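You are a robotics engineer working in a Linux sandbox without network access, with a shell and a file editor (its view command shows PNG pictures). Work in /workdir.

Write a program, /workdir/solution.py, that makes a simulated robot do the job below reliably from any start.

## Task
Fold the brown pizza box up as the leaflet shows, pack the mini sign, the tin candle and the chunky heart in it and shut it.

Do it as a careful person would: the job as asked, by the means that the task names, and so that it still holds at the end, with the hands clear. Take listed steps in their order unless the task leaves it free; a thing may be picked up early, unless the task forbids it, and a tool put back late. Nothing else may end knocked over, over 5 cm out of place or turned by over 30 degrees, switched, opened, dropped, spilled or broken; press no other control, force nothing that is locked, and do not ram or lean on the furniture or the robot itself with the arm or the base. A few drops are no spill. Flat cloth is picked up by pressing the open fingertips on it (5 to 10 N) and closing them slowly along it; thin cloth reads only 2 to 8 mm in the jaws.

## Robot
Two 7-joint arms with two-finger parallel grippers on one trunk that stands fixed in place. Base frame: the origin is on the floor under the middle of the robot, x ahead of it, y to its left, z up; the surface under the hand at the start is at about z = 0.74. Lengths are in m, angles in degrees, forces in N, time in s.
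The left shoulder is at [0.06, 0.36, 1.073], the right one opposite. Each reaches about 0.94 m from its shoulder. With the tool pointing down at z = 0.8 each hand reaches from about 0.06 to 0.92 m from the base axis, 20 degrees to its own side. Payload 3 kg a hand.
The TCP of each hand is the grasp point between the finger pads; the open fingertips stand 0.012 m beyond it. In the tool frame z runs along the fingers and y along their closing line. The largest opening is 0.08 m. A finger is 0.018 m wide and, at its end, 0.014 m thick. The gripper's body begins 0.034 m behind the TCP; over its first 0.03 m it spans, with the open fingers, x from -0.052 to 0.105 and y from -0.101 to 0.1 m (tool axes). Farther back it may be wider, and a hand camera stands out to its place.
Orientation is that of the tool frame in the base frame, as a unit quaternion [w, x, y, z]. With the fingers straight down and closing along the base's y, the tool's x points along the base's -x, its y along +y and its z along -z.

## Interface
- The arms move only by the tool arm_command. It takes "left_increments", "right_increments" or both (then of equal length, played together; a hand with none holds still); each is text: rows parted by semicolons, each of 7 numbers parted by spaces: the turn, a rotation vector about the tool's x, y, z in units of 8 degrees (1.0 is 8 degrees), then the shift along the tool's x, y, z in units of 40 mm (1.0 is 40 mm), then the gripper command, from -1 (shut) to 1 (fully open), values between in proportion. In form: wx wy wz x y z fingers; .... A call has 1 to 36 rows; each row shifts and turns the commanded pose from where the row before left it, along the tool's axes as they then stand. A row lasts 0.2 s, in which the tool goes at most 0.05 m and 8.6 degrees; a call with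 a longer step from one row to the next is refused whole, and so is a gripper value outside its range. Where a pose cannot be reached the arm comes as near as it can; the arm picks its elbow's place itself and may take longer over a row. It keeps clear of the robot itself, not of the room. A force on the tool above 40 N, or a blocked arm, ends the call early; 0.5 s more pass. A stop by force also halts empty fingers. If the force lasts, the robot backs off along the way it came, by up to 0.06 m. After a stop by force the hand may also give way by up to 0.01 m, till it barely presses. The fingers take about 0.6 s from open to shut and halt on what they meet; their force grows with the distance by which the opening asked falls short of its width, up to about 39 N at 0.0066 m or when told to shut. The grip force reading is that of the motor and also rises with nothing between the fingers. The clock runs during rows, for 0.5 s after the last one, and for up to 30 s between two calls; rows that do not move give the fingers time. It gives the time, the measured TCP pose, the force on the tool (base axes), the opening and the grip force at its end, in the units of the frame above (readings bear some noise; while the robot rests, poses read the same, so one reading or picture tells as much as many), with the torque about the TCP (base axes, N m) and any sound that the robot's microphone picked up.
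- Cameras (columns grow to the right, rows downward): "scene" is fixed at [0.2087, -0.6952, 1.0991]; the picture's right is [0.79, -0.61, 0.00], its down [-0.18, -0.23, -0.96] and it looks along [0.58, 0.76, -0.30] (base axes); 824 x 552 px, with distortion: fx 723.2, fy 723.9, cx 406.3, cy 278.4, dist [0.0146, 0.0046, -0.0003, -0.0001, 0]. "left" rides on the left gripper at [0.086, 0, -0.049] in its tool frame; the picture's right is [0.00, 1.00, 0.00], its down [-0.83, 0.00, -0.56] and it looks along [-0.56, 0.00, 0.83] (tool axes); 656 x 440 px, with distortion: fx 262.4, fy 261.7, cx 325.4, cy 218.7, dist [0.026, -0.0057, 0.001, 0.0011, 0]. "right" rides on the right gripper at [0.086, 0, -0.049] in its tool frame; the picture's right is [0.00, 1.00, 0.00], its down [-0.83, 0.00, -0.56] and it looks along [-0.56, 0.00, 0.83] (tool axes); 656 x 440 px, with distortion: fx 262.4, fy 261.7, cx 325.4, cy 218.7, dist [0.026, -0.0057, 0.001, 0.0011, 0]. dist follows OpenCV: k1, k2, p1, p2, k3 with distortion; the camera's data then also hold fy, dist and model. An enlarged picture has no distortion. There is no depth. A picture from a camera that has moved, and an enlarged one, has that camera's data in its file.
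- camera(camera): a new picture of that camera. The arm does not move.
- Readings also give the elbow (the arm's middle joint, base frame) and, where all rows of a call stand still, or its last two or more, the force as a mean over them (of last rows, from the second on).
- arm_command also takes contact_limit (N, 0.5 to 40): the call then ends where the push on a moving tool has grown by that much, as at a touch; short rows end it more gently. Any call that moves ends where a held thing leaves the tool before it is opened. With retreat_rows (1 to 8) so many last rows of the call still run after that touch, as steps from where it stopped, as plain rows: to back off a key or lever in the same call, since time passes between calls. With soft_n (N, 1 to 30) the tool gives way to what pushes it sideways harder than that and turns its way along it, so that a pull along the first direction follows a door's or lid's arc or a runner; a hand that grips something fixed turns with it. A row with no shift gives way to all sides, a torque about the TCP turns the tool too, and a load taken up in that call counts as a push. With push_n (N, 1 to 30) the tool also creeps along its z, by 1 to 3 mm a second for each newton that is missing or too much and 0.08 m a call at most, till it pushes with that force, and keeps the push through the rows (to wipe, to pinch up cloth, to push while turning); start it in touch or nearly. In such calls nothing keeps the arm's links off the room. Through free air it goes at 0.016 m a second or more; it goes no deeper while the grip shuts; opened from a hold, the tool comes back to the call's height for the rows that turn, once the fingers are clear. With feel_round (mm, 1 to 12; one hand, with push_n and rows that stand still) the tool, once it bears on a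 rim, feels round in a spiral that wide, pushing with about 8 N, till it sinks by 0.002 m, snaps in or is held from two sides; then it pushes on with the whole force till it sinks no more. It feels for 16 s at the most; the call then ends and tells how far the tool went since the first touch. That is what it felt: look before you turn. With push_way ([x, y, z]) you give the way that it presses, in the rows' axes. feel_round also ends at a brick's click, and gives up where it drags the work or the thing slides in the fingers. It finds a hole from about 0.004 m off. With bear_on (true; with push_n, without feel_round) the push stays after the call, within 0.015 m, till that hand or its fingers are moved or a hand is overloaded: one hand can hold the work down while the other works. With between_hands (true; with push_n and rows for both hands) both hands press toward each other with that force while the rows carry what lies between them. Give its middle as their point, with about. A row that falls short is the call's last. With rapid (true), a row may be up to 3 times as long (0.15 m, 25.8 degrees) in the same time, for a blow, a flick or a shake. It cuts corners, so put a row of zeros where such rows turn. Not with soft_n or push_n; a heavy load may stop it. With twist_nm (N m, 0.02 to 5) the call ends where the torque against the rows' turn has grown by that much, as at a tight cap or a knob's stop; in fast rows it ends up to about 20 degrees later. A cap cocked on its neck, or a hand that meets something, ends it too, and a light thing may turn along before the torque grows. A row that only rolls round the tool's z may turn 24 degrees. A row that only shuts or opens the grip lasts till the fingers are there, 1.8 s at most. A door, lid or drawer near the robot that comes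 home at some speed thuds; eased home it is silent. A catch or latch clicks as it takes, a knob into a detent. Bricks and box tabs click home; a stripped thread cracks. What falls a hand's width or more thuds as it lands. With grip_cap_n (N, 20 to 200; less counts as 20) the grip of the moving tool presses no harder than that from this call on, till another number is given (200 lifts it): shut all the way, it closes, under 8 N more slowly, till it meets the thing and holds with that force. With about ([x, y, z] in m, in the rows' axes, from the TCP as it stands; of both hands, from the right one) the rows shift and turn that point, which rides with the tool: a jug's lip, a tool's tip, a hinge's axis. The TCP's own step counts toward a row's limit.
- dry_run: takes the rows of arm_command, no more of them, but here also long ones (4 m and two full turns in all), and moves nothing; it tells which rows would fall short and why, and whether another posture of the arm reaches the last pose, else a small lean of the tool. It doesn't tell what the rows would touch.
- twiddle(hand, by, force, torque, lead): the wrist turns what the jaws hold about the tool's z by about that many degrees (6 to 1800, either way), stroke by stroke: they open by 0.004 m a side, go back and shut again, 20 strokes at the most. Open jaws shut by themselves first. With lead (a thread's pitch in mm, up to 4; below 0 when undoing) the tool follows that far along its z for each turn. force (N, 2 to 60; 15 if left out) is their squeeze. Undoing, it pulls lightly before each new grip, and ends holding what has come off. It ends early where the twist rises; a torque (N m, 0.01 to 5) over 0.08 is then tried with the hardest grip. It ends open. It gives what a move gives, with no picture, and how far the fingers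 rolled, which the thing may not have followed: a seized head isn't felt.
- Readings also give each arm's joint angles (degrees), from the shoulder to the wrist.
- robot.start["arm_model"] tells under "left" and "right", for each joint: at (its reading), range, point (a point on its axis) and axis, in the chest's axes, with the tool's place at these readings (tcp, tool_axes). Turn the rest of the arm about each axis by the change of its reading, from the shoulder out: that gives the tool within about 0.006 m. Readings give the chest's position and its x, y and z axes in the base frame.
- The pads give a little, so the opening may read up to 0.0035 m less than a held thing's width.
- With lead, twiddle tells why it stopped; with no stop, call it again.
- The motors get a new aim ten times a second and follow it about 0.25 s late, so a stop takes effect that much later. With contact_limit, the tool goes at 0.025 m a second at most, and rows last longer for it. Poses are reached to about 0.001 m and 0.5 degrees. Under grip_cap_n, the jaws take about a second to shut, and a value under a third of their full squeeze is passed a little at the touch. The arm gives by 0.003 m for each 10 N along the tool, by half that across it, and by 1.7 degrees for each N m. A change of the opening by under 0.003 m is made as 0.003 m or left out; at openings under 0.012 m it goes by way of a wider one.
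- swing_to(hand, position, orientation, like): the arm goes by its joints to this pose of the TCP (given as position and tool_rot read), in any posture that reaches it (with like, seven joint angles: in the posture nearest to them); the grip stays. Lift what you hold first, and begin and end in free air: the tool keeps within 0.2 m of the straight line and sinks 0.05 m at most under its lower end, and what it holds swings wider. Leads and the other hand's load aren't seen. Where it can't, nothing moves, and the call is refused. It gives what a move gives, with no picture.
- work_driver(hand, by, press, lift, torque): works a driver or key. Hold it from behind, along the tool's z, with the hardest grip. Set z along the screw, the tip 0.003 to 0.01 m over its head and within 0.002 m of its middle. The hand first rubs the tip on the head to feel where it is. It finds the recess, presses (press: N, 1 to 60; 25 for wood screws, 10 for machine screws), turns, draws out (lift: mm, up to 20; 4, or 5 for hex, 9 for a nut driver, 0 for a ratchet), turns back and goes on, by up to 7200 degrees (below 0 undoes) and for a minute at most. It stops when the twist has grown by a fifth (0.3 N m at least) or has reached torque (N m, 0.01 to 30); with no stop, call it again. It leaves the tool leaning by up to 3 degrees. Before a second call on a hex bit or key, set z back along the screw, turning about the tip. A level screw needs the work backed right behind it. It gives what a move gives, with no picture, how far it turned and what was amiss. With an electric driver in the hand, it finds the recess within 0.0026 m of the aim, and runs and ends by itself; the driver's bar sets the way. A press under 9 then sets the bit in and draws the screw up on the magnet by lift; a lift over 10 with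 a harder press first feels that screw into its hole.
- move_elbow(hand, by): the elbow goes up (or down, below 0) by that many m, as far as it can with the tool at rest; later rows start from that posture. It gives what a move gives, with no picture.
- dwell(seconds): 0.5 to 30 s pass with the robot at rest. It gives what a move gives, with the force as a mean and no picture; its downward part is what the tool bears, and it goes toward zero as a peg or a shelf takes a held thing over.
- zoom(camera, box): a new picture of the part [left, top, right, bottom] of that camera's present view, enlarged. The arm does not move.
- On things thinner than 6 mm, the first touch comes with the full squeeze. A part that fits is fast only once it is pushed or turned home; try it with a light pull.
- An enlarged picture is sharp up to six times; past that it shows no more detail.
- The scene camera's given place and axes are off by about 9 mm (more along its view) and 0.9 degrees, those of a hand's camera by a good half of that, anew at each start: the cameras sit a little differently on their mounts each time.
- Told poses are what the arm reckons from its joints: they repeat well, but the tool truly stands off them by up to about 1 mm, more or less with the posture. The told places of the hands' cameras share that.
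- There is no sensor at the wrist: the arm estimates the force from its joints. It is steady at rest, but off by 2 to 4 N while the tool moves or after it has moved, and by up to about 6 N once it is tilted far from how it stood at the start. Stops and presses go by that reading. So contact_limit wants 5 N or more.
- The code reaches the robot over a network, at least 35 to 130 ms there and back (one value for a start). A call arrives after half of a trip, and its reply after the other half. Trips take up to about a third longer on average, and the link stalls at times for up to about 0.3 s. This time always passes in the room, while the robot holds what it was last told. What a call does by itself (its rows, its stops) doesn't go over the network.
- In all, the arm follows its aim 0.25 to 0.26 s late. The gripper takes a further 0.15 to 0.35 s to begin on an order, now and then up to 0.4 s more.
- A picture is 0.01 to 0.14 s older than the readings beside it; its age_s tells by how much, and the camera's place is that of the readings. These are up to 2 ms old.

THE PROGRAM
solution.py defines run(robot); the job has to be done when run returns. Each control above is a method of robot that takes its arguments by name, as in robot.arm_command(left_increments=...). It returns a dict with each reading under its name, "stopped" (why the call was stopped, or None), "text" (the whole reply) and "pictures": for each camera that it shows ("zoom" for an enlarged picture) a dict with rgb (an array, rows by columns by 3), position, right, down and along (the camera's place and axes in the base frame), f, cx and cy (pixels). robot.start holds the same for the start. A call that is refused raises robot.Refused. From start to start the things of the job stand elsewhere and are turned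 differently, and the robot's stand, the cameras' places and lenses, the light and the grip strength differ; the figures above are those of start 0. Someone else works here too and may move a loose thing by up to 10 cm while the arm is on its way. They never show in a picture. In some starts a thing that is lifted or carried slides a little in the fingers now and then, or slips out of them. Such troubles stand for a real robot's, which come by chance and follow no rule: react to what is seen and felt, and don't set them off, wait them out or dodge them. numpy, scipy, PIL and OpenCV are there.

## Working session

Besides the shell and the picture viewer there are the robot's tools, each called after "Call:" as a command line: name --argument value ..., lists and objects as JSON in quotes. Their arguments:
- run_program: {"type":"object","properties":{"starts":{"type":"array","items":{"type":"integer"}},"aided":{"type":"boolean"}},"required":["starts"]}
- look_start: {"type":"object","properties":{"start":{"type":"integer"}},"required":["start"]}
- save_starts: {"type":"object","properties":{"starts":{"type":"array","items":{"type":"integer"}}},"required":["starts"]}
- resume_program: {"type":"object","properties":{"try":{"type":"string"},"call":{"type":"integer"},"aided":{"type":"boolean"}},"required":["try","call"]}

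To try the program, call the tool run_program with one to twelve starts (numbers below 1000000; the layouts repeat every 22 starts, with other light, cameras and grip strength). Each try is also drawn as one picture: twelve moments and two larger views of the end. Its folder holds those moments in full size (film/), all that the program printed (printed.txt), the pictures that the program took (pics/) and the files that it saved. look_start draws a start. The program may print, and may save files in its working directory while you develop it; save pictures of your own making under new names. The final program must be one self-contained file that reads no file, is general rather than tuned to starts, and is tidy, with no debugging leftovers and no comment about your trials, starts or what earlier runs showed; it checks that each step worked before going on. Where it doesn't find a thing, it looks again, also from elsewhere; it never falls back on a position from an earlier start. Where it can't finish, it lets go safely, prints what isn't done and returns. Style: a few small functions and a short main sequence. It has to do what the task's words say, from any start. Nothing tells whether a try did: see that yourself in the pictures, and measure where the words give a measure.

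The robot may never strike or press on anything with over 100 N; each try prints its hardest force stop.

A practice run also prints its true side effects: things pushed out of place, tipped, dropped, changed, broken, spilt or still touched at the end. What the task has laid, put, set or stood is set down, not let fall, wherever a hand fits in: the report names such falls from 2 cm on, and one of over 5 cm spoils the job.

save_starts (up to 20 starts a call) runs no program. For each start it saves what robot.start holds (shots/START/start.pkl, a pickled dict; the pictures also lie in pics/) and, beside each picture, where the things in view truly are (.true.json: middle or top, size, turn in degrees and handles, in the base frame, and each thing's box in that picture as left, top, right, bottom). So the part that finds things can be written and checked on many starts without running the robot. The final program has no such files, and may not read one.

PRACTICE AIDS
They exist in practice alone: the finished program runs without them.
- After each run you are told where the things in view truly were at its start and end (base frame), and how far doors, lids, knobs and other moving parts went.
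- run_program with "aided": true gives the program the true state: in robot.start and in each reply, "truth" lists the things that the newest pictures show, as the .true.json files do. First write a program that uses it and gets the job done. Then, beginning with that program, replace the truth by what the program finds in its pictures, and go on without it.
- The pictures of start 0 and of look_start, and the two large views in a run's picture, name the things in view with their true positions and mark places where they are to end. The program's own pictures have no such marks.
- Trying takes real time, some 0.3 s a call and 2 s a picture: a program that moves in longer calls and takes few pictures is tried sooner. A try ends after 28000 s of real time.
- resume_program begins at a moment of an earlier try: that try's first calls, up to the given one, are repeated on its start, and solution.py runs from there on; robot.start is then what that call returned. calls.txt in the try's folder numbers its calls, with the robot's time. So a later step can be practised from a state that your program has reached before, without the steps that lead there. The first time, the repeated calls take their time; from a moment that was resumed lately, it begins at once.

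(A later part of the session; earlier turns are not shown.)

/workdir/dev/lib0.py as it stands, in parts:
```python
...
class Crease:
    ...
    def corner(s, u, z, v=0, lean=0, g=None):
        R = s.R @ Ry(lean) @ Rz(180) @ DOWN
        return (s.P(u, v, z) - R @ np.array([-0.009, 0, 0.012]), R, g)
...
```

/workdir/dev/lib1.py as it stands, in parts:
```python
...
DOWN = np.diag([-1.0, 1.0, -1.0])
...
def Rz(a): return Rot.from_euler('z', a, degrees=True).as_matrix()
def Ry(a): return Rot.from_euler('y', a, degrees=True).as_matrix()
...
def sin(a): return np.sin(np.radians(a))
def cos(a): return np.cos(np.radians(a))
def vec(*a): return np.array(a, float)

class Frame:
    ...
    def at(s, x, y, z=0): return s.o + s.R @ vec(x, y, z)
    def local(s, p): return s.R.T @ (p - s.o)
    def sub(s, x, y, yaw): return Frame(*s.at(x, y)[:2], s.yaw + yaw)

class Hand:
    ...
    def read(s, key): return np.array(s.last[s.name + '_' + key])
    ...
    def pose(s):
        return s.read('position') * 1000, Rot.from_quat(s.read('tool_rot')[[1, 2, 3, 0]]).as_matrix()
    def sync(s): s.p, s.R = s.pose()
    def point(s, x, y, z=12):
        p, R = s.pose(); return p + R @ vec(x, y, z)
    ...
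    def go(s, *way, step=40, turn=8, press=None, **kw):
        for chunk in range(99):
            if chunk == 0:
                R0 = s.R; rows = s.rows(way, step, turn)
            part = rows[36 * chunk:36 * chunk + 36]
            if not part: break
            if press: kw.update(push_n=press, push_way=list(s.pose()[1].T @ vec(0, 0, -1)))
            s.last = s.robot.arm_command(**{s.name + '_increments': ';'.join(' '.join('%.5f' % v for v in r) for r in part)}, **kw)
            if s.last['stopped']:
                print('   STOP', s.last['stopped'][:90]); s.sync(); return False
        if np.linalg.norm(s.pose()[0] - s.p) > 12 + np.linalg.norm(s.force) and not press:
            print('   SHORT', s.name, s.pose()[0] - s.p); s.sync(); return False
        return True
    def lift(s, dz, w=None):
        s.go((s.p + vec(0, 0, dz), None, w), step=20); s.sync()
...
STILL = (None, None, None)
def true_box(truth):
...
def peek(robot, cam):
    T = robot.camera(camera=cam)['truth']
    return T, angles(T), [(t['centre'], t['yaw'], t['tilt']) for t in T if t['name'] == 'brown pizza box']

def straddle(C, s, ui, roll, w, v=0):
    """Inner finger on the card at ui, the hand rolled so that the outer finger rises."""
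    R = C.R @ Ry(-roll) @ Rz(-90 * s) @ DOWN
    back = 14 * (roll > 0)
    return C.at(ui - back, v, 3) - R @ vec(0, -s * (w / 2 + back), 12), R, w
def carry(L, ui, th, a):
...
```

```bash
cd /workdir; python3 - <<'EOF'
import re
s=open('dev/lib1.py').read()
s=s.replace('''    back = 14 * (roll > 0)
    return C.at(ui - back, v, 3) - R @ vec(0, -s * (w / 2 + back), 12), R, w''','''    back, up = (14, 2.2) if roll > 13 else (4.5, 0) if roll > 0 else (0, 0)
    return C.at(ui - back, v, 3) - R @ vec(0, -s * (w / 2 + back), 12 - up), R, w''')
s=s.replace('''        if np.linalg.norm(s.pose()[0] - s.p) > 12 + np.linalg.norm(s.force) and not press:''','''        if np.linalg.norm(s.pose()[0] - s.p) > 20 + np.linalg.norm(s.force) and not press:''')
open('dev/lib1.py','w').write(s)
EOF
cat dev/lib1.py > solution.py; cat >> solution.py <<'EOF'
def run(robot):
    H = Hand(robot,'right'); B = true_box(robot.start['truth'])
    name, C, L, s = 'left side',B.sub(86.6,0,0),48,-1
    def rep(tag, pic=True):
        T,A,bx = peek(robot,'right') if pic else (0,{},'')
        o=C.local(H.point(0,s*H.width/2)); th=A.get(name) or 0
        print(tag, th, 'e %.1f'%(o[2]-0.4-(1.5+L*sin(th)-1.5*cos(th))),'out',o.round(1),'in',C.local(H.point(0,-s*H.width/2)).round(1),'F',(C.R.T@H.force).round(1),'w %.1f/%.1f'%(H.width,H.w),H.read('finger_force'),bx and bx[0][0])
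        return th
    ui=L+4-80
    p,R,w=straddle(C,s,ui,-2.2,80)
    H.go((p+vec(0,0,50),R,w),(p+vec(0,0,4),R,w)); H.p=p
    H.go(*[STILL]*5,press=10); H.go(*[STILL]*3,press=20); rep('press',0)
    H.go((None,None,64),STILL,STILL); rep('closed')
    ui=-17; H.p=straddle(C,s,ui,-2.2,65)[0]
    def roll(r,w):
        p,R,_=straddle(C,s,ui,r,65-r*r*0.006); H.go((p,R,w),STILL,press=24,turn=4); return rep(r)
    roll(2,64); roll(6,58)
    for i in range(2): H.last=robot.dwell(seconds=4); rep('dwell')
    for r in (8,10,12,14,16,18,20,23):
        if roll(r,58 if r<15 else 55)<8: break
EOF
```

```text
(no output)
```

Call:
run_program --starts '[19]' --aided true

```text
start 19: the program ran to its end; ended at 22 s after 15 calls; force stops 1, the hardest at 40 N; side effects: shipper is still touched; picture: runs/027_start19/film.png
truly, at the start (base frame, m): brown pizza box middle [0.608, 0.016, 0.741], turned -173.0 degrees; mini sign middle [0.538, -0.375, 0.751], turned -118.0 degrees; brown pizza box inside top [0.608, 0.014, 0.743], turned -173.0 degrees; tin candle middle [0.875, -0.31, 0.756], turned -101.0 degrees; chunky heart middle [0.712, 0.261, 0.75], turned -158.0 degrees; brown pizza box wall top middle [0.591, 0.158, 0.741], turned to -0.0 degrees (shut 90.0, open 0.0); brown pizza box inner wall middle [0.588, 0.185, 0.741], turned to 0.0 degrees (shut 90.0, open 0.0); brown pizza box front wall middle [0.594, 0.131, 0.741], turned to -0.0 degrees (shut 90.0, open 0.0); brown pizza box right front ear middle [0.484, 0.12, 0.741], turned to -0.0 degrees (shut 90.0, open 0.0); brown pizza box left front ear middle [0.704, 0.146, 0.741], turned to -0.0 degrees (shut 90.0, open 0.0); brown pizza box right lid wing middle [0.535, -0.224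, 0.741], turned to 0.0 degrees (shut 90.0, open 0.0); brown pizza box right side middle [0.498, 0.003, 0.741], turned to 0.0 degrees (shut 90.0, open 0.0); brown pizza box right back ear middle [0.512, -0.111, 0.741], turned to 0.0 degrees (shut 90.0, open 0.0); brown pizza box left side middle [0.718, 0.029, 0.741], turned to 0.0 degrees (shut 90.0, open 0.0); brown pizza box lid middle [0.635, -0.209, 0.741], turned to 0.0 degrees (shut 90.0, open 0.0); brown pizza box back wall middle [0.622, -0.099, 0.741], turned to -0.0 degrees (shut 90.0, open 0.0)
truly, at the end (base frame, m): brown pizza box middle [0.61, 0.018, 0.741], turned -173.0 degrees; mini sign middle [0.538, -0.375, 0.751], turned -118.0 degrees; brown pizza box inside top [0.61, 0.016, 0.743], turned -173.0 degrees; tin candle middle [0.875, -0.31, 0.756], turned -101.0 degrees; chunky heart middle [0.712, 0.261, 0.75], turned -158.0 degrees; brown pizza box left side middle [0.72, 0.031, 0.742], turned to 1.3 degrees (shut 90.0, open 0.0); brown pizza box left back ear middle [0.733, -0.084, 0.742], turned to 0.2 degrees (shut 90.0, open 0.0); brown pizza box left front ear middle [0.706, 0.147, 0.742], turned to 0.1 degrees (shut 90.0, open 0.0); brown pizza box back wall middle [0.623, -0.097, 0.741], turned to 0.1 degrees (shut 90.0, open 0.0); brown pizza box front wall middle [0.597, 0.133, 0.742], turned to 0.1 degrees (shut 90.0, open 0.0); brown pizza box wall top middle [0.593, 0.16, 0.742], turned to -0.0 degrees (shut 90.0, open 0.0); brown pizza box inner wall middle [0.59, 0.187, 0.742], turned to -0.0 degrees (shut 90.0, open 0.0); box leaflet middle [0.902, -0.016, 0.873], turned -82.0 degrees; brown pizza box right side middle [0.5, 0.005, 0.742], turned to 0.0 degrees (shut 90.0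, open 0.0); brown pizza box left lid wing middle [0.736, -0.198, 0.742], turned to 0.1 degrees (shut 90.0, open 0.0); brown pizza box right back ear middle [0.513, -0.109, 0.742], turned to 0.1 degrees (shut 90.0, open 0.0)
truly, parts that move: brown pizza box wall top turns from 90 (shut) to 0 (open) degrees: -0 at the start, -0 to -0 on the way, -0 at the end; brown pizza box inner wall turns from 90 (shut) to 0 (open) degrees: 0 at the start, 0 to 0 on the way, -0 at the end; brown pizza box front wall turns from 90 (shut) to 0 (open) degrees: -0 at the start, -0 to 0.2 on the way, 0.1 at the end; brown pizza box right front ear turns from 90 (shut) to 0 (open) degrees: -0 at the start, -0 to -0 on the way, -0 at the end; brown pizza box left front ear turns from 90 (shut) to 0 (open) degrees: -0 at the start, -0 to 0.1 on the way, 0.1 at the end; brown pizza box right lid wing turns from 90 (shut) to 0 (open) degrees: 0 at the start, 0 to 0 on the way, 0 at the end; brown pizza box right side turns from 90 (shut) to 0 (open) degrees: 0 at the start, 0 to 0 on the way, 0 at the end; brown pizza box right back ear turns from 90 (shut) to 0 (open) degrees: 0 at the start, 0 to 0.1 on the way, 0.1 at the end
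press 0 e 0.9 out [52.6 -0.5  1.3] in [-27.   -0.1   3.5] F [-8.  -2.9 21.3] w 79.6/80.0 0.0 
closed 0.8 e 0.3 out [46.6 -0.6  1.3] in [-18.9  -0.4   3.5] F [-5.  -3.1 18.5] w 65.5/64.0 3.3 [0.606, 0.016, 0.741]
2 1.6 e 2.7 out [46.6 -0.4  4.5] in [-18.9  -0.2   3.3] F [-3.9 -4.  25.5] w 65.5/64.0 3.1 [0.606, 0.016, 0.741]
   STOP stopped in row 2 (right hand): the force on the tool passed its limit at 40 N (the reading
6 1.4 e 6.2 out [45.7 -0.3  7.8] in [-16.6  -0.5   4.5] F [ 1.1 -1.4  2.7] w 62.4/58.0 0.1 [0.608, 0.016, 0.741]
dwell 1.4 e 6.3 out [45.6 -0.2  7.8] in [-16.7  -0.4   4.4] F [ 1.7 -1.   2.5] w 62.4/58.0 0.1 [0.608, 0.016, 0.741]
dwell 1.4 e 6.3 out [45.6 -0.2  7.8] in [-16.7  -0.4   4.4] F [ 1.6 -1.   2.4] w 62.4/58.0 0.0 [0.608, 0.016, 0.741]
8 1.3 e 9.6 out [44.1  0.8 11.1] in [-13.9   0.8   3.9] F [-3.6 -3.6 22.9] w 58.5/58.0 1.0 [0.61, 0.018, 0.741]
```

```bash
cd /workdir
cat dev/lib1.py > solution.py; cat >> solution.py <<'EOF'
def run(robot):
    H = Hand(robot,'left'); G = Hand(robot,'right'); B = true_box(robot.start['truth'])
    name, C, L = 'left side',B.sub(86.6,0,0),48
    R = B.R@Ry(-20)@DOWN; p=B.at(-60,0,7)-R@vec(0,0,12)
    G.go((p+vec(0,0,80),R,80),(p+vec(0,0,3),R,80))
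    def pose(face,u,z,lean):
        if face=='x': R=C.R@Ry(lean)@DOWN; off=vec(9,0,12); w=0
        else: R=C.R@Ry(lean)@Rz(-90)@DOWN; off=vec(0,40,12); w=80
        pose.off=off
        return C.at(u,0,z)-R@off,R,w
    def rep(tag):
        T,A,bx = peek(robot,'left'); o=C.local(H.point(*pose.off)); th=A.get(name) or 0
        print(tag, th, 'e %.1f'%(o[2]-0.4-(1.5+L*sin(th)-1.5*cos(th))),o.round(1),'F',(C.R.T@H.force).round(1),bx and (bx[0][0],bx[0][2]))
        return th
    for face,over,mode in (('pad',7,'dwell'),('x',7,'dwell'),('pad',7,'fast'),('x',7,'fast')):
        G.go(*[STILL]*4,press=27,bear_on=True)
        l0=2.8 if face=='pad' else 0
        H.go(pose(face,L+6,60,l0),pose(face,L+6,3,l0)); H.go(*[STILL]*4,press=4); H.sync()
        z0=C.local(H.point(*pose.off))[2]
        H.go(pose(face,L-1,z0,l0),pose(face,L-over,z0,l0),step=4); rep((face,mode,'bite'))
        arc=lambda th: pose(face,(L-over)*cos(th),z0+(L-over*0.6)*sin(th),l0)
        if mode=='dwell':
            H.go(arc(5),arc(10),step=4); rep('  10')
            for i in range(2): H.last=robot.dwell(seconds=4); rep('  dwell')
            for th in (13,16,19,23,27):
                H.go(arc(th))
                if rep('  %d'%th)<5: break
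        else:
            H.go(arc(12),arc(24),arc(36)); rep('  36')
        H.go((H.p+C.R@vec(20,0,0),None,None),step=5); rep('  rest')
        H.go(pose(face,30,45,l0),pose(face,30,6,l0)); H.go(*[STILL]*4,press=10); H.lift(30)
        T,A,bx=peek(robot,'left'); B=true_box(T); C=B.sub(86.6,0,0); print('  flat',A.get(name))
EOF
```

```text
(no output)
```

Call:
run_program --starts '[6]' --aided true

```text
start 6: the program ran to its end; ended at 88 s after 81 calls; force stops 0; side effects: shipper is still touched; picture: runs/028_start6/film.png
truly, at the start (base frame, m): brown pizza box middle [0.574, 0.095, 0.741], turned -177.0 degrees; mini sign middle [0.618, -0.327, 0.751], turned -92.0 degrees; brown pizza box inside top [0.574, 0.094, 0.743], turned -177.0 degrees; tin candle middle [0.844, -0.317, 0.756], turned -105.0 degrees; chunky heart middle [0.659, 0.348, 0.75], turned 83.0 degrees; brown pizza box front wall middle [0.567, 0.211, 0.741], turned to -0.0 degrees (shut 90.0, open 0.0); brown pizza box wall top middle [0.566, 0.238, 0.741], turned to -0.0 degrees (shut 90.0, open 0.0); brown pizza box inner wall middle [0.564, 0.265, 0.741], turned to 0.0 degrees (shut 90.0, open 0.0); brown pizza box left front ear middle [0.678, 0.219, 0.741], turned to -0.0 degrees (shut 90.0, open 0.0); brown pizza box left side middle [0.684, 0.102, 0.741], turned to 0.0 degrees (shut 90.0, open 0.0); brown pizza box right front ear middle [0.457, 0.206, 0.741], turned to -0.0 degrees (shut 90.0, open 0.0); brown pizza box right lid wing middle [0.486, -0.139, 0.741], turned to 0.0 degrees (shut 90.0, open 0.0); brown pizza box right side middle [0.463, 0.089, 0.741], turned to -0.0 degrees (shut 90.0, open 0.0); brown pizza box lid flap middle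 [0.593, -0.236, 0.741], turned to 0.0 degrees (shut 90.0, open 0.0); brown pizza box lid middle [0.587, -0.131, 0.741], turned to 0.0 degrees (shut 90.0, open 0.0); brown pizza box back wall middle [0.58, -0.02, 0.741], turned to -0.0 degrees (shut 90.0, open 0.0)
truly, at the end (base frame, m): brown pizza box middle [0.573, 0.099, 0.741], turned -177.0 degrees; mini sign middle [0.618, -0.327, 0.751], turned -92.0 degrees; brown pizza box inside top [0.573, 0.097, 0.743], turned -177.0 degrees; tin candle middle [0.844, -0.317, 0.756], turned -105.0 degrees; chunky heart middle [0.659, 0.348, 0.75], turned 83.0 degrees; brown pizza box left side middle [0.683, 0.105, 0.745], turned to 8.8 degrees (shut 90.0, open 0.0); brown pizza box right side middle [0.462, 0.092, 0.742], turned to 0.2 degrees (shut 90.0, open 0.0); brown pizza box left back ear middle [0.689, -0.01, 0.745], turned to 0.1 degrees (shut 90.0, open 0.0); brown pizza box left front ear middle [0.676, 0.223, 0.745], turned to 0.1 degrees (shut 90.0, open 0.0); brown pizza box right back ear middle [0.469, -0.023, 0.742], turned to 0.1 degrees (shut 90.0, open 0.0); brown pizza box right front ear middle [0.455, 0.209, 0.742], turned to 0.0 degrees (shut 90.0, open 0.0); brown pizza box front wall middle [0.566, 0.214, 0.742], turned to 0.0 degrees (shut 90.0, open 0.0); brown pizza box back wall middle [0.58, -0.017, 0.742], turned to 0.1 degrees (shut 90.0, open 0.0); brown pizza box wall top middle [0.564, 0.242, 0.742], turned to -0.0 degrees (shut 90.0, open 0.0); brown pizza box inner wall middle [0.562, 0.269, 0.742], turned to -0.0 degrees (shut 90.0, open 0.0); brown pizza box right lid wing middle [0.486, -0.136, 0.742], turned to 0.0 degrees (shut 90.0, open 0.0)
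truly, parts that move: brown pizza box front wall turns from 90 (shut) to 0 (open) degrees: -0 at the start, -0 to -0 on the way, 0 at the end; brown pizza box wall top turns from 90 (shut) to 0 (open) degrees: -0 at the start, -0 to -0 on the way, -0 at the end; brown pizza box inner wall turns from 90 (shut) to 0 (open) degrees: 0 at the start, 0 to 0 on the way, -0 at the end; brown pizza box left front ear turns from 90 (shut) to 0 (open) degrees: -0 at the start, -0 to 0.1 on the way, 0.1 at the end; brown pizza box left side turns from 90 (shut) to 0 (open) degrees: 0 at the start, -0.1 to 41.9 on the way, 8.8 at the end; brown pizza box right front ear turns from 90 (shut) to 0 (open) degrees: -0 at the start, -0 to -0 on the way, 0 at the end; brown pizza box right lid wing turns from 90 (shut) to 0 (open) degrees: 0 at the start, 0 to 0 on the way, 0 at the end; brown pizza box right side turns from 90 (shut) to 0 (open) degrees: -0 at the start, -0 to 0.2 on the way, 0.2 at the end
('pad', 'dwell', 'bite') 0.4 e 1.3 [47.6  1.5  2. ] F [18.2 -1.3 -0.4] ([0.573, 0.097, 0.741], 0)
  10 8.5 e 1.0 [46.6  2.   8.5] F [17.3 -0.6 -2.8] ([0.573, 0.097, 0.741], 0)
  dwell 8.5 e 0.9 [46.4  2.1  8.4] F [16.4 -0.2 -2.2] ([0.573, 0.097, 0.741], 0)
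  dwell 8.3 e 1.0 [46.2  2.2  8.3] F [16.   0.1 -2.2] ([0.572, 0.097, 0.741], 0)
  13 10.6 e 0.9 [45.8  2.5 10.1] F [16.1  0.1 -3.4] ([0.572, 0.097, 0.741], 0)
  16 13.8 e 1.1 [45.1  2.4 13. ] F [15.6 -0.1 -3.7] ([0.572, 0.097, 0.741], 0)
  19 16.4 e 1.0 [44.8  2.3 15. ] F [16.3  0.4 -4. ] ([0.572, 0.098, 0.741], 0)
  23 21.0 e 0.7 [43.5  2.4 18.4] F [16.6 -0.6 -2.9] ([0.572, 0.098, 0.741], 0)
  27 24.2 e 0.9 [42.4  2.4 21.1] F [15.7  0.8 -2.2] ([0.572, 0.098, 0.741], 0)
  rest 6.0 e 13.4 [56.1  0.3 18.8] F [ 0.4 -1.5 -2.1] ([0.572, 0.098, 0.741], 0)
  flat 4.9
('x', 'dwell', 'bite') 6.7 e -3.7 [47.8  0.8  2.3] F [18.4 -2.5  0.5] ([0.573, 0.098, 0.741], 0)
  10 15.3 e -3.6 [46.5  0.9  9.5] F [16.  -2.6 -1.1] ([0.573, 0.098, 0.741], 0)
  dwell 15.3 e -3.7 [46.3  1.1  9.4] F [15.2 -2.1 -0.6] ([0.572, 0.098, 0.741], 0)
  dwell 15.3 e -3.7 [46.2  1.2  9.4] F [14.8 -1.8 -0.5] ([0.572, 0.098, 0.741], 0)
  13 17.8 e -3.8 [45.5  1.1 11.3] F [15.4 -2.9 -0.3] ([0.572, 0.098, 0.741], 0)
  16 20.1 e -3.9 [45.   1.3 13.1] F [15.7 -1.6 -2. ] ([0.572, 0.098, 0.741], 0)
  19 22.1 e -3.9 [44.4  1.4 14.7] F [15.2 -1.5 -2.7] ([0.572, 0.098, 0.741], 0)
  23 26.6 e -3.8 [42.8  1.3 18.2] F [14.3 -2.9 -1.8] ([0.572, 0.098, 0.741], 0)
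  27 30.3 e -4.0 [41.5  1.5 20.8] F [13.3 -0.8 -1.8] ([0.572, 0.098, 0.741], 0)
  rest 10.7 e 8.7 [56.2 -0.2 18. ] F [-1.1 -0.2  0.1] ([0.572, 0.098, 0.741], 0)
  flat 6.9
('pad', 'fast', 'bite') 8.9 e -4.9 [47.3  0.2  2.9] F [18.  -0.5  0. ] ([0.573, 0.099, 0.741], 0)
  36 41.9 e -5.2 [36.3  0.3 27.6] F [11.5 -1.3 -1.6] ([0.572, 0.099, 0.741], 0)
  rest 16.9 e 9.8 [52.8  0.2 24.2] F [-0.8 -0.9 -1. ] ([0.572, 0.099, 0.741], 0)
  flat 8.8
('x', 'fast', 'bite') 10.2 e -7.2 [47.3  0.4  1.7] F [17.3 -1.4  1.8] ([0.573, 0.099, 0.741], 0)
  36 41.9 e -7.4 [36.4  0.6 25.4] F [10.7 -2.3 -0.1] ([0.572, 0.099, 0.741], 0)
  rest 17.3 e 9.0 [52.8  0.4 23.7] F [-0.9 -0.6 -0.9] ([0.572, 0.099, 0.741], 0)
  flat 8.8
```

```bash
cd /workdir
python3 - <<'EOF'
s=open('dev/lib1.py').read()
i=s.index('def straddle')
s=s[:i]+'''def heel(ui, roll):
    """Where the inner pad's end is when the hand rolls on that finger."""
    back, up = (14, 2.2) if roll > 13 else (4.5, 0) if roll > 0 else (0, 0)
    return vec(ui - back + back * cos(roll) + up * sin(roll), 3 + back * sin(roll) - up * cos(roll))
def straddle(C, s, ui, roll, w, v=0, ask=None):
    R = C.R @ Ry(-roll) @ Rz(-90 * s) @ DOWN
    u, z = heel(ui, roll)
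    return C.at(u, v, z) - R @ vec(0, -s * w / 2, 12), R, w if ask is None else ask
def onface(r, th): return vec(r * cos(th) + 1.5 * sin(th), 1.5 + r * sin(th) - 1.5 * cos(th))
def carry(L, ui, th, a, most=25):
    """roll and opening at which the outer pad, a above its end, meets the panel's edge"""
    for roll in np.arange(-2, most + 0.01, 0.25):
        q = onface(L, th) - heel(ui, roll)
        if q @ vec(-sin(roll), cos(roll)) <= a: break
    if th > roll + 90:
        n = vec(sin(th), -cos(th))
        return roll, (onface(0, th) - heel(ui, roll)) @ n / (vec(cos(roll), sin(roll)) @ n)
    return roll, q @ vec(cos(roll), sin(roll))
'''
open('dev/lib1.py','w').write(s)
EOF
cat dev/lib1.py > solution.py; cat >> solution.py <<'EOF'
def run(robot):
    H = Hand(robot,'right'); B = true_box(robot.start['truth'])
    name, C, L, s = 'left side',B.sub(86.6,0,0),48,-1
    def rep(tag, pic=True):
        T,A,bx = peek(robot,'right') if pic else (0,{},'')
        o=C.local(H.point(0,s*H.width/2)); th=A.get(name) or 0
        print(tag, th, 'e %.1f'%(o[2]-0.4-onface(L,th)[1]),'out',o.round(1),'in',C.local(H.point(0,-s*H.width/2)).round(1),'F',(C.R.T@H.force).round(1),(C.R.T@H.read('torque'))[1].round(2),'w %.1f/%.1f'%(H.width,H.w),H.read('finger_force'),bx and bx[0][0])
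        return th
    ui=L+4-80
    p,R,w=straddle(C,s,ui,-1,80)
    H.go((p+vec(0,0,50),R,w),(p+vec(0,0,4),R,w)); H.p=p
    H.go(*[STILL]*5,press=10); H.go(*[STILL]*3,press=24); rep('press',0)
    H.go(straddle(C,s,ui,-1,76,ask=64),STILL,STILL,STILL,grip_cap_n=20); rep('closed')
    for ths in ((5,10),(15,20),(25,30),(35,40,45)):
        H.go(*[straddle(C,s,ui,r,w,ask=w-12) for r,w in [carry(L,ui,th,0) for th in ths]],STILL,press=24); rep(ths)
    r,w=carry(L,ui,45,0)
    H.go(straddle(C,s,ui,r,80),STILL,press=15); rest=rep('open')
    if rest<10: return
    H.go(straddle(C,s,ui,0,80),STILL,press=20,turn=4); rep('down',0)
    a=onface(L,rest)[1]-3
    way=lambda ths:[straddle(C,s,ui,r,w,ask=w-3) for r,w in [carry(L,ui,th,a) for th in ths]]
    H.go(*way([rest]),STILL,STILL); rep('bite2')
    H.go(*way(np.arange(rest+5,61,5)),STILL,press=24); th=rep('60')
    for top in (90,110,130,148):
        H.go(*way(np.arange(th,top+1,2.5)),STILL,STILL,press=24); rep(top)
        H.go(*way(np.arange(top,70,-5)),straddle(C,s,ui,25,80),STILL,press=20); th=max(75,rep('   rest'))
EOF
```

```text
(no output)
```

Call:
run_program --starts '[19]' --aided true

```text
start 19: the program ran to its end; ended at 15 s after 15 calls; force stops 0; side effects: shipper is still touched; picture: runs/029_start19/film.png
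truly, at the start (base frame, m): brown pizza box middle [0.608, 0.016, 0.741], turned -173.0 degrees; mini sign middle [0.538, -0.375, 0.751], turned -118.0 degrees; brown pizza box inside top [0.608, 0.014, 0.743], turned -173.0 degrees; tin candle middle [0.875, -0.31, 0.756], turned -101.0 degrees; chunky heart middle [0.712, 0.261, 0.75], turned -158.0 degrees; brown pizza box wall top middle [0.591, 0.158, 0.741], turned to -0.0 degrees (shut 90.0, open 0.0); brown pizza box inner wall middle [0.588, 0.185, 0.741], turned to 0.0 degrees (shut 90.0, open 0.0); brown pizza box front wall middle [0.594, 0.131, 0.741], turned to -0.0 degrees (shut 90.0, open 0.0); brown pizza box right front ear middle [0.484, 0.12, 0.741], turned to -0.0 degrees (shut 90.0, open 0.0); brown pizza box left front ear middle [0.704, 0.146, 0.741], turned to -0.0 degrees (shut 90.0, open 0.0); brown pizza box right lid wing middle [0.535, -0.224, 0.741], turned to 0.0 degrees (shut 90.0, open 0.0); brown pizza box right side middle [0.498, 0.003, 0.741], turned to 0.0 degrees (shut 90.0, open 0.0); brown pizza box right back ear middle [0.512, -0.111, 0.741], turned to 0.0 degrees (shut 90.0, open 0.0); brown pizza box left side middle [0.718, 0.029, 0.741], turned to 0.0 degrees (shut 90.0, open 0.0); brown pizza box lid middle [0.635, -0.209, 0.741], turned to 0.0 degrees (shut 90.0, open 0.0); brown pizza box back wall middle [0.622, -0.099, 0.741], turned to -0.0 degrees (shut 90.0, open 0.0)
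truly, at the end (base frame, m): brown pizza box middle [0.606, 0.016, 0.741], turned -173.0 degrees; mini sign middle [0.538, -0.375, 0.751], turned -118.0 degrees; brown pizza box inside top [0.606, 0.015, 0.743], turned -173.0 degrees; tin candle middle [0.875, -0.31, 0.756], turned -101.0 degrees; chunky heart middle [0.712, 0.261, 0.75], turned -158.0 degrees; brown pizza box left side middle [0.716, 0.03, 0.742], turned to 0.4 degrees (shut 90.0, open 0.0); brown pizza box left back ear middle [0.73, -0.085, 0.742], turned to 0.4 degrees (shut 90.0, open 0.0); brown pizza box left front ear middle [0.702, 0.146, 0.742], turned to 0.0 degrees (shut 90.0, open 0.0); brown pizza box back wall middle [0.62, -0.099, 0.741], turned to 0.1 degrees (shut 90.0, open 0.0); brown pizza box front wall middle [0.592, 0.131, 0.742], turned to 0.1 degrees (shut 90.0, open 0.0); brown pizza box wall top middle [0.589, 0.158, 0.742], turned to -0.0 degrees (shut 90.0, open 0.0); brown pizza box inner wall middle [0.586, 0.185, 0.742], turned to -0.0 degrees (shut 90.0, open 0.0); box leaflet middle [0.902, -0.016, 0.873], turned -82.0 degrees; brown pizza box right side middle [0.496, 0.003, 0.742], turned to 0.1 degrees (shut 90.0, open 0.0); brown pizza box left lid wing middle [0.734, -0.199, 0.742], turned to 0.1 degrees (shut 90.0, open 0.0); brown pizza box right back ear middle [0.51, -0.111, 0.742], turned to 0.6 degrees (shut 90.0, open 0.0)
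truly, parts that move: brown pizza box wall top turns from 90 (shut) to 0 (open) degrees: -0 at the start, -0 to -0 on the way, -0 at the end; brown pizza box inner wall turns from 90 (shut) to 0 (open) degrees: 0 at the start, 0 to 0 on the way, -0 at the end; brown pizza box front wall turns from 90 (shut) to 0 (open) degrees: -0 at the start, -0 to 0.2 on the way, 0.1 at the end; brown pizza box right front ear turns from 90 (shut) to 0 (open) degrees: -0 at the start, -0 to -0 on the way, 0 at the end; brown pizza box left front ear turns from 90 (shut) to 0 (open) degrees: -0 at the start, -0 to -0 on the way, 0 at the end; brown pizza box right lid wing turns from 90 (shut) to 0 (open) degrees: 0 at the start, 0 to 0 on the way, 0 at the end; brown pizza box right side turns from 90 (shut) to 0 (open) degrees: 0 at the start, 0 to 0.1 on the way, 0.1 at the end; brown pizza box right back ear turns from 90 (shut) to 0 (open) degrees: 0 at the start, 0 to 0.7 on the way, 0.6 at the end
press 0 e 0.8 out [52.1  0.1  1.2] in [-27.9  -0.1   3.4] F [-11.6  -5.5  25.2] 0.51 w 80.0/80.0 0.0 
closed 0 e 1.1 out [47.4  0.2  1.5] in [-20.8   0.2   3.3] F [ 1.  -2.5 21. ] 0.66 w 68.3/64.0 12.2 [0.607, 0.016, 0.741]
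(5, 10) 6.3 e 1.1 out [47.   0.3  6.8] in [-20.8   0.3   3.5] F [ 1.8 -1.1 24.4] 1.17 w 67.9/63.7 10.1 [0.607, 0.016, 0.741]
(15, 20) 14.6 e 1.2 out [45.9  0.3 13.7] in [-20.9   0.3   3.9] F [ 1.9 -3.8 25.7] 1.37 w 67.5/62.8 8.0 [0.607, 0.016, 0.741]
(25, 30) 0.2 e 19.7 out [38.4  0.3 20.2] in [-20.8   0.4   4.7] F [-1.2 -2.6 27.1] 1.16 w 61.2/60.9 0.0 [0.608, 0.016, 0.741]
(35, 40, 45) 0.2 e 27.5 out [31.2  1.1 28. ] in [-20.2   1.1   6.4] F [ 0.8 -3.1 25. ] 1.1 w 55.8/57.1 0.1 [0.609, 0.017, 0.741]
open 0.4 e 37.0 out [48.2  0.7 37.7] in [-22.8   0.9   7.2] F [ 4.9 -1.2 21.5] 0.83 w 77.2/80.0 0.1 [0.606, 0.016, 0.741]
```

```bash
cd /workdir; python3 - <<'EOF'
s=open('solution.py').read()
a=s.index("    for ths in ((5,10)"); b=s.index("    r,w=carry(L,ui,45,0)")
s=s[:a]+'''    ui=L-H.width; H.p=straddle(C,s,ui,-1,H.width)[0]
    H.go(straddle(C,s,ui,2,H.width,ask=H.w),press=24); H.go((None,None,H.width-8),STILL,STILL); rep('again')
    ui=L-H.width; H.p=straddle(C,s,ui,2,H.width)[0]
    for ths in ((10,15),(20,25),(30,35),(40,45)):
        H.go(*[straddle(C,s,ui,r,w,ask=w-8) for r,w in [carry(L,ui,th,0,32) for th in ths]],STILL,press=24); rep(ths)
'''+s[b:]
s=s.replace("r,w=carry(L,ui,45,0)","r,w=carry(L,ui,45,0,32)")
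s=s.replace("""    H.go(straddle(C,s,ui,0,80),STILL,press=20,turn=4); rep('down',0)""","""    H.lift(12); T,A,bx=peek(robot,'right'); B=true_box(T); C=B.sub(86.6,0,0); ui=-32
    p,R,w=straddle(C,s,ui,0,80)
    H.go((p+vec(0,0,10),R,w),(p+vec(0,0,3),R,w)); H.p=p; H.go(*[STILL]*5,press=20); rep('down',0)""")
open('solution.py','w').write(s)
EOF
```

```text
(no output)
```

Call:
run_program --starts '[19]' --aided true

```text
start 19: the program ran to its end; ended at 23 s after 18 calls; force stops 0; side effects: shipper is still touched; picture: runs/030_start19/film.png
truly, at the start (base frame, m): brown pizza box middle [0.608, 0.016, 0.741], turned -173.0 degrees; mini sign middle [0.538, -0.375, 0.751], turned -118.0 degrees; brown pizza box inside top [0.608, 0.014, 0.743], turned -173.0 degrees; tin candle middle [0.875, -0.31, 0.756], turned -101.0 degrees; chunky heart middle [0.712, 0.261, 0.75], turned -158.0 degrees; brown pizza box wall top middle [0.591, 0.158, 0.741], turned to -0.0 degrees (shut 90.0, open 0.0); brown pizza box inner wall middle [0.588, 0.185, 0.741], turned to 0.0 degrees (shut 90.0, open 0.0); brown pizza box front wall middle [0.594, 0.131, 0.741], turned to -0.0 degrees (shut 90.0, open 0.0); brown pizza box right front ear middle [0.484, 0.12, 0.741], turned to -0.0 degrees (shut 90.0, open 0.0); brown pizza box left front ear middle [0.704, 0.146, 0.741], turned to -0.0 degrees (shut 90.0, open 0.0); brown pizza box right lid wing middle [0.535, -0.224, 0.741], turned to 0.0 degrees (shut 90.0, open 0.0); brown pizza box right side middle [0.498, 0.003, 0.741], turned to 0.0 degrees (shut 90.0, open 0.0); brown pizza box right back ear middle [0.512, -0.111, 0.741], turned to 0.0 degrees (shut 90.0, open 0.0); brown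 pizza box left side middle [0.718, 0.029, 0.741], turned to 0.0 degrees (shut 90.0, open 0.0); brown pizza box lid middle [0.635, -0.209, 0.741], turned to 0.0 degrees (shut 90.0, open 0.0); brown pizza box back wall middle [0.622, -0.099, 0.741], turned to -0.0 degrees (shut 90.0, open 0.0)
truly, at the end (base frame, m): brown pizza box middle [0.61, 0.017, 0.741], turned -173.0 degrees; mini sign middle [0.538, -0.375, 0.751], turned -118.0 degrees; brown pizza box inside top [0.61, 0.015, 0.743], turned -173.0 degrees; tin candle middle [0.875, -0.31, 0.756], turned -101.0 degrees; chunky heart middle [0.712, 0.261, 0.75], turned -158.0 degrees; brown pizza box left side middle [0.719, 0.03, 0.744], turned to 6.6 degrees (shut 90.0, open 0.0); brown pizza box left back ear middle [0.733, -0.084, 0.744], turned to 0.1 degrees (shut 90.0, open 0.0); brown pizza box left front ear middle [0.705, 0.147, 0.744], turned to -0.0 degrees (shut 90.0, open 0.0); brown pizza box back wall middle [0.623, -0.098, 0.742], turned to 0.2 degrees (shut 90.0, open 0.0); brown pizza box front wall middle [0.596, 0.132, 0.742], turned to 0.1 degrees (shut 90.0, open 0.0); brown pizza box wall top middle [0.593, 0.159, 0.742], turned to -0.0 degrees (shut 90.0, open 0.0); brown pizza box inner wall middle [0.59, 0.186, 0.742], turned to -0.0 degrees (shut 90.0, open 0.0); box leaflet middle [0.902, -0.016, 0.873], turned -82.0 degrees; brown pizza box right side middle [0.5, 0.004, 0.742], turned to 0.0 degrees (shut 90.0, open 0.0); brown pizza box left lid wing middle [0.737, -0.199, 0.742], turned to 0.0 degrees (shut 90.0, open 0.0); brown pizza box right back ear middle [0.513, -0.11, 0.742], turned to 0.1 degrees (shut 90.0, open 0.0)
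truly, parts that move: brown pizza box wall top turns from 90 (shut) to 0 (open) degrees: -0 at the start, -0 to -0 on the way, -0 at the end; brown pizza box inner wall turns from 90 (shut) to 0 (open) degrees: 0 at the start, 0 to 0 on the way, -0 at the end; brown pizza box front wall turns from 90 (shut) to 0 (open) degrees: -0 at the start, -0 to 0.1 on the way, 0.1 at the end; brown pizza box right front ear turns from 90 (shut) to 0 (open) degrees: -0 at the start, -0 to 0.1 on the way, 0.1 at the end; brown pizza box left front ear turns from 90 (shut) to 0 (open) degrees: -0 at the start, -0 to -0 on the way, -0 at the end; brown pizza box right lid wing turns from 90 (shut) to 0 (open) degrees: 0 at the start, 0 to 0 on the way, 0 at the end; brown pizza box right side turns from 90 (shut) to 0 (open) degrees: 0 at the start, 0 to 0 on the way, 0 at the end; brown pizza box right back ear turns from 90 (shut) to 0 (open) degrees: 0 at the start, 0 to 0.1 on the way, 0.1 at the end
press 0 e 0.9 out [52.4 -0.3  1.3] in [-27.6  -0.2   3.3] F [-10.8  -5.9  24.2] 0.62 w 80.0/80.0 0.0 
closed 0.2 e 0.8 out [48.5 -0.1  1.4] in [-20.5   0.3   3.2] F [ 2.7 -1.5 20.7] 0.65 w 69.0/64.0 13.4 [0.608, 0.016, 0.741]
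again 4.0 e 1.1 out [48.1  0.   4.8] in [-20.9   0.4   3.6] F [ 3.1 -1.4 22.2] 0.83 w 69.0/61.0 15.7 [0.608, 0.016, 0.741]
(10, 15) 12.1 e 0.8 out [47.2  0.3 11.3] in [-20.7   0.6   3.6] F [ 4.4 -1.1 26.1] 1.19 w 68.3/60.4 14.3 [0.608, 0.016, 0.741]
(20, 25) 22.2 e 1.1 out [44.6  0.1 19.7] in [-20.8   0.6   4.7] F [ 6.4 -1.5 22.9] 1.19 w 67.1/59.0 15.9 [0.608, 0.016, 0.741]
(30, 35) 6.6 e 18.3 out [33.4  1.2 24.3] in [-19.7   1.1   5.9] F [-3.5 -3.  23.8] 0.92 w 56.2/57.1 0.1 [0.609, 0.017, 0.741]
(40, 45) 6.6 e 24.6 out [29.9  1.  30.5] in [-20.2   0.8   6.8] F [-1.  -3.7 26. ] 0.85 w 55.4/54.7 0.0 [0.609, 0.017, 0.741]
open 6.6 e 35.0 out [49.7  0.7 40.9] in [-20.5   1.    7.6] F [ 5.7 -1.  21.4] 0.65 w 77.6/80.0 0.1 [0.61, 0.017, 0.741]
```

```bash
cd /workdir; cat dev/lib1.py > solution.py; cat >> solution.py <<'EOF'
def run(robot):
    H = Hand(robot,'right'); B = true_box(robot.start['truth'])
    name, C, L, s = 'left side',B.sub(86.6,0,0),48,-1
    def rep(tag, pic=True):
        T,A,bx = peek(robot,'right') if pic else (0,{},'')
        o=C.local(H.point(0,s*H.width/2)); th=A.get(name) or 0
        print(tag, th, 'e %.1f'%(o[2]-0.4-onface(L,th)[1]),'out',o.round(1),'in',C.local(H.point(0,-s*H.width/2)).round(1),'F',(C.R.T@H.force).round(1),(C.R.T@H.read('torque'))[1].round(2),'w %.1f/%.1f'%(H.width,H.w),H.read('finger_force'),bx and bx[0][0])
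        return th
    def plant(ui,roll):
        p,R,w=straddle(C,s,ui,roll,80)
        H.go((p+vec(0,0,14),R,w),(p+vec(0,0,3),R,w)); H.p=p
        H.go(*[STILL]*5,press=10); H.go(*[STILL]*3,press=24)
    ui=L+4-80
    p,R,w=straddle(C,s,ui,-1,80); H.go((p+vec(0,0,50),R,w))
    plant(ui,-1)
    H.go(straddle(C,s,ui,-1,76,ask=64),STILL,STILL,STILL,grip_cap_n=20)
    ui=L-H.width; H.p=straddle(C,s,ui,-1,H.width)[0]
    H.go(*[straddle(C,s,ui,r,w,ask=w-8) for r,w in [carry(L,ui,th,0) for th in (4,8,13,18,22,26)]],STILL,press=24); rep('bite1')
    H.go((None,None,80),STILL); H.lift(12); rest=rep('open')
    for top in (55,):
        T,A,bx=peek(robot,'right'); B=true_box(T); C=B.sub(86.6,0,0); ui=L*cos(rest)+4-80
        plant(ui,-1); a=onface(L,rest)[1]-1
        way=lambda ths,sq=6:[straddle(C,s,ui,r,w,ask=w-sq) for r,w in [carry(L,ui,th,a) for th in ths]]
        H.go(*way([rest],8),STILL,STILL); rep('bite2')
        for ths in ((15,20,25),(30,35,40),(45,50,55)):
            H.go(*way(ths),STILL,press=24); rep(ths)
        H.go((None,None,80),STILL); H.lift(12); rest=rep('open')
    T,A,bx=peek(robot,'right'); B=true_box(T); C=B.sub(86.6,0,0); ui=-33
    plant(ui,0); a=onface(L,rest)[1]-3
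    H.go(*way([rest]),STILL,STILL); rep('bite3')
    H.go(*way(np.arange(rest+5,61,5)),STILL,press=24); th=rep('60')
    for top in (90,110,130,148):
        H.go(*way(np.arange(th,top+1,2.5),4),STILL,STILL,press=24); rep(top)
        H.go(*way(np.arange(top,70,-5),0),straddle(C,s,ui,25,80),STILL,press=20); th=max(75,rep('   rest'))
EOF
```

```text
(no output)
```

Call:
run_program --starts '[19]' --aided true

```text
start 19: the program ran to its end; ended at 63 s after 49 calls; force stops 7, the hardest at 40 N; side effects: shipper is still touched; picture: runs/031_start19/film.png
truly, at the start (base frame, m): brown pizza box middle [0.608, 0.016, 0.741], turned -173.0 degrees; mini sign middle [0.538, -0.375, 0.751], turned -118.0 degrees; brown pizza box inside top [0.608, 0.014, 0.743], turned -173.0 degrees; tin candle middle [0.875, -0.31, 0.756], turned -101.0 degrees; chunky heart middle [0.712, 0.261, 0.75], turned -158.0 degrees; brown pizza box wall top middle [0.591, 0.158, 0.741], turned to -0.0 degrees (shut 90.0, open 0.0); brown pizza box inner wall middle [0.588, 0.185, 0.741], turned to 0.0 degrees (shut 90.0, open 0.0); brown pizza box front wall middle [0.594, 0.131, 0.741], turned to -0.0 degrees (shut 90.0, open 0.0); brown pizza box right front ear middle [0.484, 0.12, 0.741], turned to -0.0 degrees (shut 90.0, open 0.0); brown pizza box left front ear middle [0.704, 0.146, 0.741], turned to -0.0 degrees (shut 90.0, open 0.0); brown pizza box right lid wing middle [0.535, -0.224, 0.741], turned to 0.0 degrees (shut 90.0, open 0.0); brown pizza box right side middle [0.498, 0.003, 0.741], turned to 0.0 degrees (shut 90.0, open 0.0); brown pizza box right back ear middle [0.512, -0.111, 0.741], turned to 0.0 degrees (shut 90.0,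 open 0.0); brown pizza box left side middle [0.718, 0.029, 0.741], turned to 0.0 degrees (shut 90.0, open 0.0); brown pizza box lid middle [0.635, -0.209, 0.741], turned to 0.0 degrees (shut 90.0, open 0.0); brown pizza box back wall middle [0.622, -0.099, 0.741], turned to -0.0 degrees (shut 90.0, open 0.0)
truly, at the end (base frame, m): brown pizza box middle [0.576, 0.012, 0.741], turned -169.0 degrees; mini sign middle [0.536, -0.377, 0.751], turned -120.0 degrees; brown pizza box inside top [0.576, 0.01, 0.743], turned -169.0 degrees; tin candle middle [0.875, -0.31, 0.756], turned -101.0 degrees; chunky heart middle [0.712, 0.261, 0.75], turned -158.0 degrees; brown pizza box left side middle [0.684, 0.034, 0.742], turned to 0.6 degrees (shut 90.0, open 0.0); brown pizza box left back ear middle [0.707, -0.079, 0.742], turned to 0.9 degrees (shut 90.0, open 0.0); brown pizza box left front ear middle [0.661, 0.149, 0.742], turned to 0.4 degrees (shut 90.0, open 0.0); brown pizza box back wall middle [0.599, -0.102, 0.741], turned to 0.1 degrees (shut 90.0, open 0.0); brown pizza box front wall middle [0.553, 0.125, 0.742], turned to 0.2 degrees (shut 90.0, open 0.0); brown pizza box wall top middle [0.547, 0.152, 0.742], turned to -0.0 degrees (shut 90.0, open 0.0); brown pizza box inner wall middle [0.542, 0.179, 0.742], turned to -0.0 degrees (shut 90.0, open 0.0); brown pizza box right side middle [0.467, -0.01, 0.742], turned to 0.4 degrees (shut 90.0, open 0.0); brown pizza box left lid wing middle [0.72, -0.193, 0.742], turned to 0.2 degrees (shut 90.0, open 0.0); box leaflet middle [0.902, -0.016, 0.873], turned -82.0 degrees; brown pizza box right back ear middle [0.491, -0.123, 0.742], turned to 0.4 degrees (shut 90.0, open 0.0)
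truly, parts that move: brown pizza box wall top turns from 90 (shut) to 0 (open) degrees: -0 at the start, -0 to -0 on the way, -0 at the end; brown pizza box inner wall turns from 90 (shut) to 0 (open) degrees: 0 at the start, 0 to 0 on the way, -0 at the end; brown pizza box front wall turns from 90 (shut) to 0 (open) degrees: -0 at the start, -0 to 0.5 on the way, 0.2 at the end; brown pizza box right front ear turns from 90 (shut) to 0 (open) degrees: -0 at the start, -0 to 0.1 on the way, 0.1 at the end; brown pizza box left front ear turns from 90 (shut) to 0 (open) degrees: -0 at the start, -0 to 0.4 on the way, 0.4 at the end; brown pizza box right lid wing turns from 90 (shut) to 0 (open) degrees: 0 at the start, 0 to 0 on the way, 0 at the end; brown pizza box right side turns from 90 (shut) to 0 (open) degrees: 0 at the start, 0 to 0.4 on the way, 0.4 at the end; brown pizza box right back ear turns from 90 (shut) to 0 (open) degrees: 0 at the start, 0 to 0.4 on the way, 0.4 at the end
 on the tool passed its limit at 40 N (the reading
bite2 0.2 e 0.6 out [46.9 -0.4  1.2] in [-26.4  -0.7   3.5] F [-0.7 -1.2  3.2] 0.22 w 73.3/68.1 0.6 [0.593, 0.013, 0.741]
(15, 20, 25) 0.3 e 18.0 out [42.2  1.4 18.7] in [-23.4   0.8   4.5] F [-5.9 -3.9 26.6] 1.25 w 67.1/67.8 0.6 [0.596, 0.015, 0.741]
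(30, 35, 40) 0.3 e 27.4 out [35.3  1.6 28.1] in [-23.5   1.3   6.1] F [-3.8 -4.4 26.9] 1.17 w 62.8/64.5 0.1 [0.596, 0.015, 0.741]
(45, 50, 55) 0.3 e 30.4 out [29.6  1.7 31. ] in [-23.8   1.4   7.1] F [-3.  -4.  24.8] 0.96 w 58.5/59.8 0.1 [0.596, 0.015, 0.741]
open 0.3 e 40.8 out [38.6  1.4 41.4] in [-33.5   1.2   8.7] F [-1.2 -0.6 11.7] 0.53 w 79.2/80.0 0.1 [0.589, 0.013, 0.741]
bite3 0.3 e 2.0 out [45.8 -0.8  2.7] in [-30.6  -0.9   3.3] F [-6.4 -3.6 23.6] 1.12 w 76.4/75.0 3.9 [0.586, 0.012, 0.741]
60 0.4 e 31.8 out [25.9  0.5 32.6] in [-28.9   0.4   7.1] F [-0.9 -4.  25.7] 1.04 w 60.5/62.0 0.0 [0.588, 0.013, 0.741]
   STOP stopped in row 30 (right hand): the force on the tool passed its limit at 40 N (the readin
90 0.4 e 34.0 out [26.3  0.5 34.7] in [-31.1   0.4   9.2] F [-1.8 -1.   4.6] 0.18 w 62.8/45.3 0.1 [0.587, 0.013, 0.741]
   STOP stopped in row 6 (right hand): the force on the tool passed its limit at 40 N (the reading
   rest 0.5 e 41.7 out [34.9  0.8 42.5] in [-37.    0.7   9.3] F [-0.4 -1.2  7.5] 0.3 w 79.2/80.0 0.1 [0.581, 0.012, 0.741]
   STOP stopped in row 6 (right hand): the force on the tool passed its limit at 40 N (the reading
110 0.5 e 28.7 out [16.6  0.  29.5] in [-28.2   0.    9.4] F [ 0.3 -0.4  5.9] 0.25 w 49.1/29.6 0.1 [0.586, 0.013, 0.741]
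   rest 0.5 e 39.2 out [37.3  2.4 40. ] in [-35.4   2.1   7.5] F [-5.3 -2.8 19.3] 0.95 w 79.6/80.0 0.1 [0.58, 0.013, 0.741]
   STOP stopped in row 2 (right hand): the force on the tool passed its limit at 40 N (the reading
130 0.5 e 38.7 out [33.7  2.3 39.5] in [-34.    2.2   9.4] F [-0.4 -1.2  4.4] -0.01 w 74.1/20.4 0.0 [0.58, 0.014, 0.741]
   STOP stopped in row 2 (right hand): the force on the tool passed its limit at 40 N (the reading
   rest 0.6 e 36.2 out [13.9  1.1 37.1] in [-47.2   1.7   9.3] F [-1.  -2.   5.5] 0.2 w 67.1/80.0 0.0 [0.569, 0.011, 0.741]
   STOP stopped in row 7 (right hand): the force on the tool passed its limit at 40 N (the reading
148 0.6 e 27.2 out [12.5  1.2 28.1] in [-30.7   1.2   9. ] F [-2.1 -2.4  5.4] 0.09 w 47.2/13.6 0.0 [0.581, 0.013, 0.741]
   rest 0.6 e 38.6 out [37.4  2.  39.5] in [-35.3   1.5   7. ] F [-8.6 -0.9 21.6] 1.3 w 79.6/80.0 0.1 [0.576, 0.012, 0.741]
```

```bash
cd /workdir
cat dev/lib1.py > solution.py; cat >> solution.py <<'EOF'
def run(robot):
    H = Hand(robot,'left'); G = Hand(robot,'right'); B = true_box(robot.start['truth'])
    name, C, L = 'left side',B.sub(86.6,0,0),48
    R = B.R@Ry(-20)@DOWN; p=B.at(-70,0,7)-R@vec(0,0,12)
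    G.go((p+vec(0,0,80),R,80),(p+vec(0,0,3),R,80))
    def pose(face,u,z,lean):
        R=C.R@Ry(lean)@Rz(-90)@DOWN
        off,w=(vec(0,40,12),80) if face=='pad' else (vec(0,-14,10),0)
        pose.off=off
        return C.at(u,0,z)-R@off,R,w
    def rep(tag):
        T,A,bx = peek(robot,'left'); o=C.local(H.point(*pose.off)); th=A.get(name) or 0
        print(tag, th, o.round(1),'F',(C.R.T@H.force).round(1),bx and (bx[0][0],bx[0][2]))
        return th
    G.go(*[STILL]*4,press=27,bear_on=True)
    face,over,l0='pad',6,2.8
    H.go(pose(face,L+6,60,l0),pose(face,L+6,3,l0)); H.go(*[STILL]*4,press=4); H.sync()
    z0=C.local(H.point(*pose.off))[2]
    H.go(pose(face,L-1,z0,l0),pose(face,L-over,z0,l0),step=4); rep('bite')
    arc=lambda th: pose(face,(L-over)*cos(th),z0+(L-over*0.6)*sin(th),l0)
    H.go(*[arc(t) for t in range(6,51,6)]); rep('up')
    H.go((H.p+C.R@vec(25,0,0),None,None),step=8); th=rep('rest')
    H.go(pose('pad',56,60,0),pose('back',56,60,0),pose('back',56,8,0))
    def push(th):
        u,z=onface(L,th) if th<90 else onface(L-8,th)
        return pose('back',u,max(z-(8 if th<90 else 0),4),0)
    for top in (70,90,110,125,140,155,170):
        H.go(*[push(a) for a in np.linspace(th,top,int((top-th)/8)+2)],STILL,step=10); held=rep(top)
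        low=max(0.6*(held-10)-12,15)
        H.go(*[push(a) for a in np.linspace(top,low,int((top-low)/8)+2)],STILL,step=10); th=rep('    rest')
EOF
```

```text
(no output)
```

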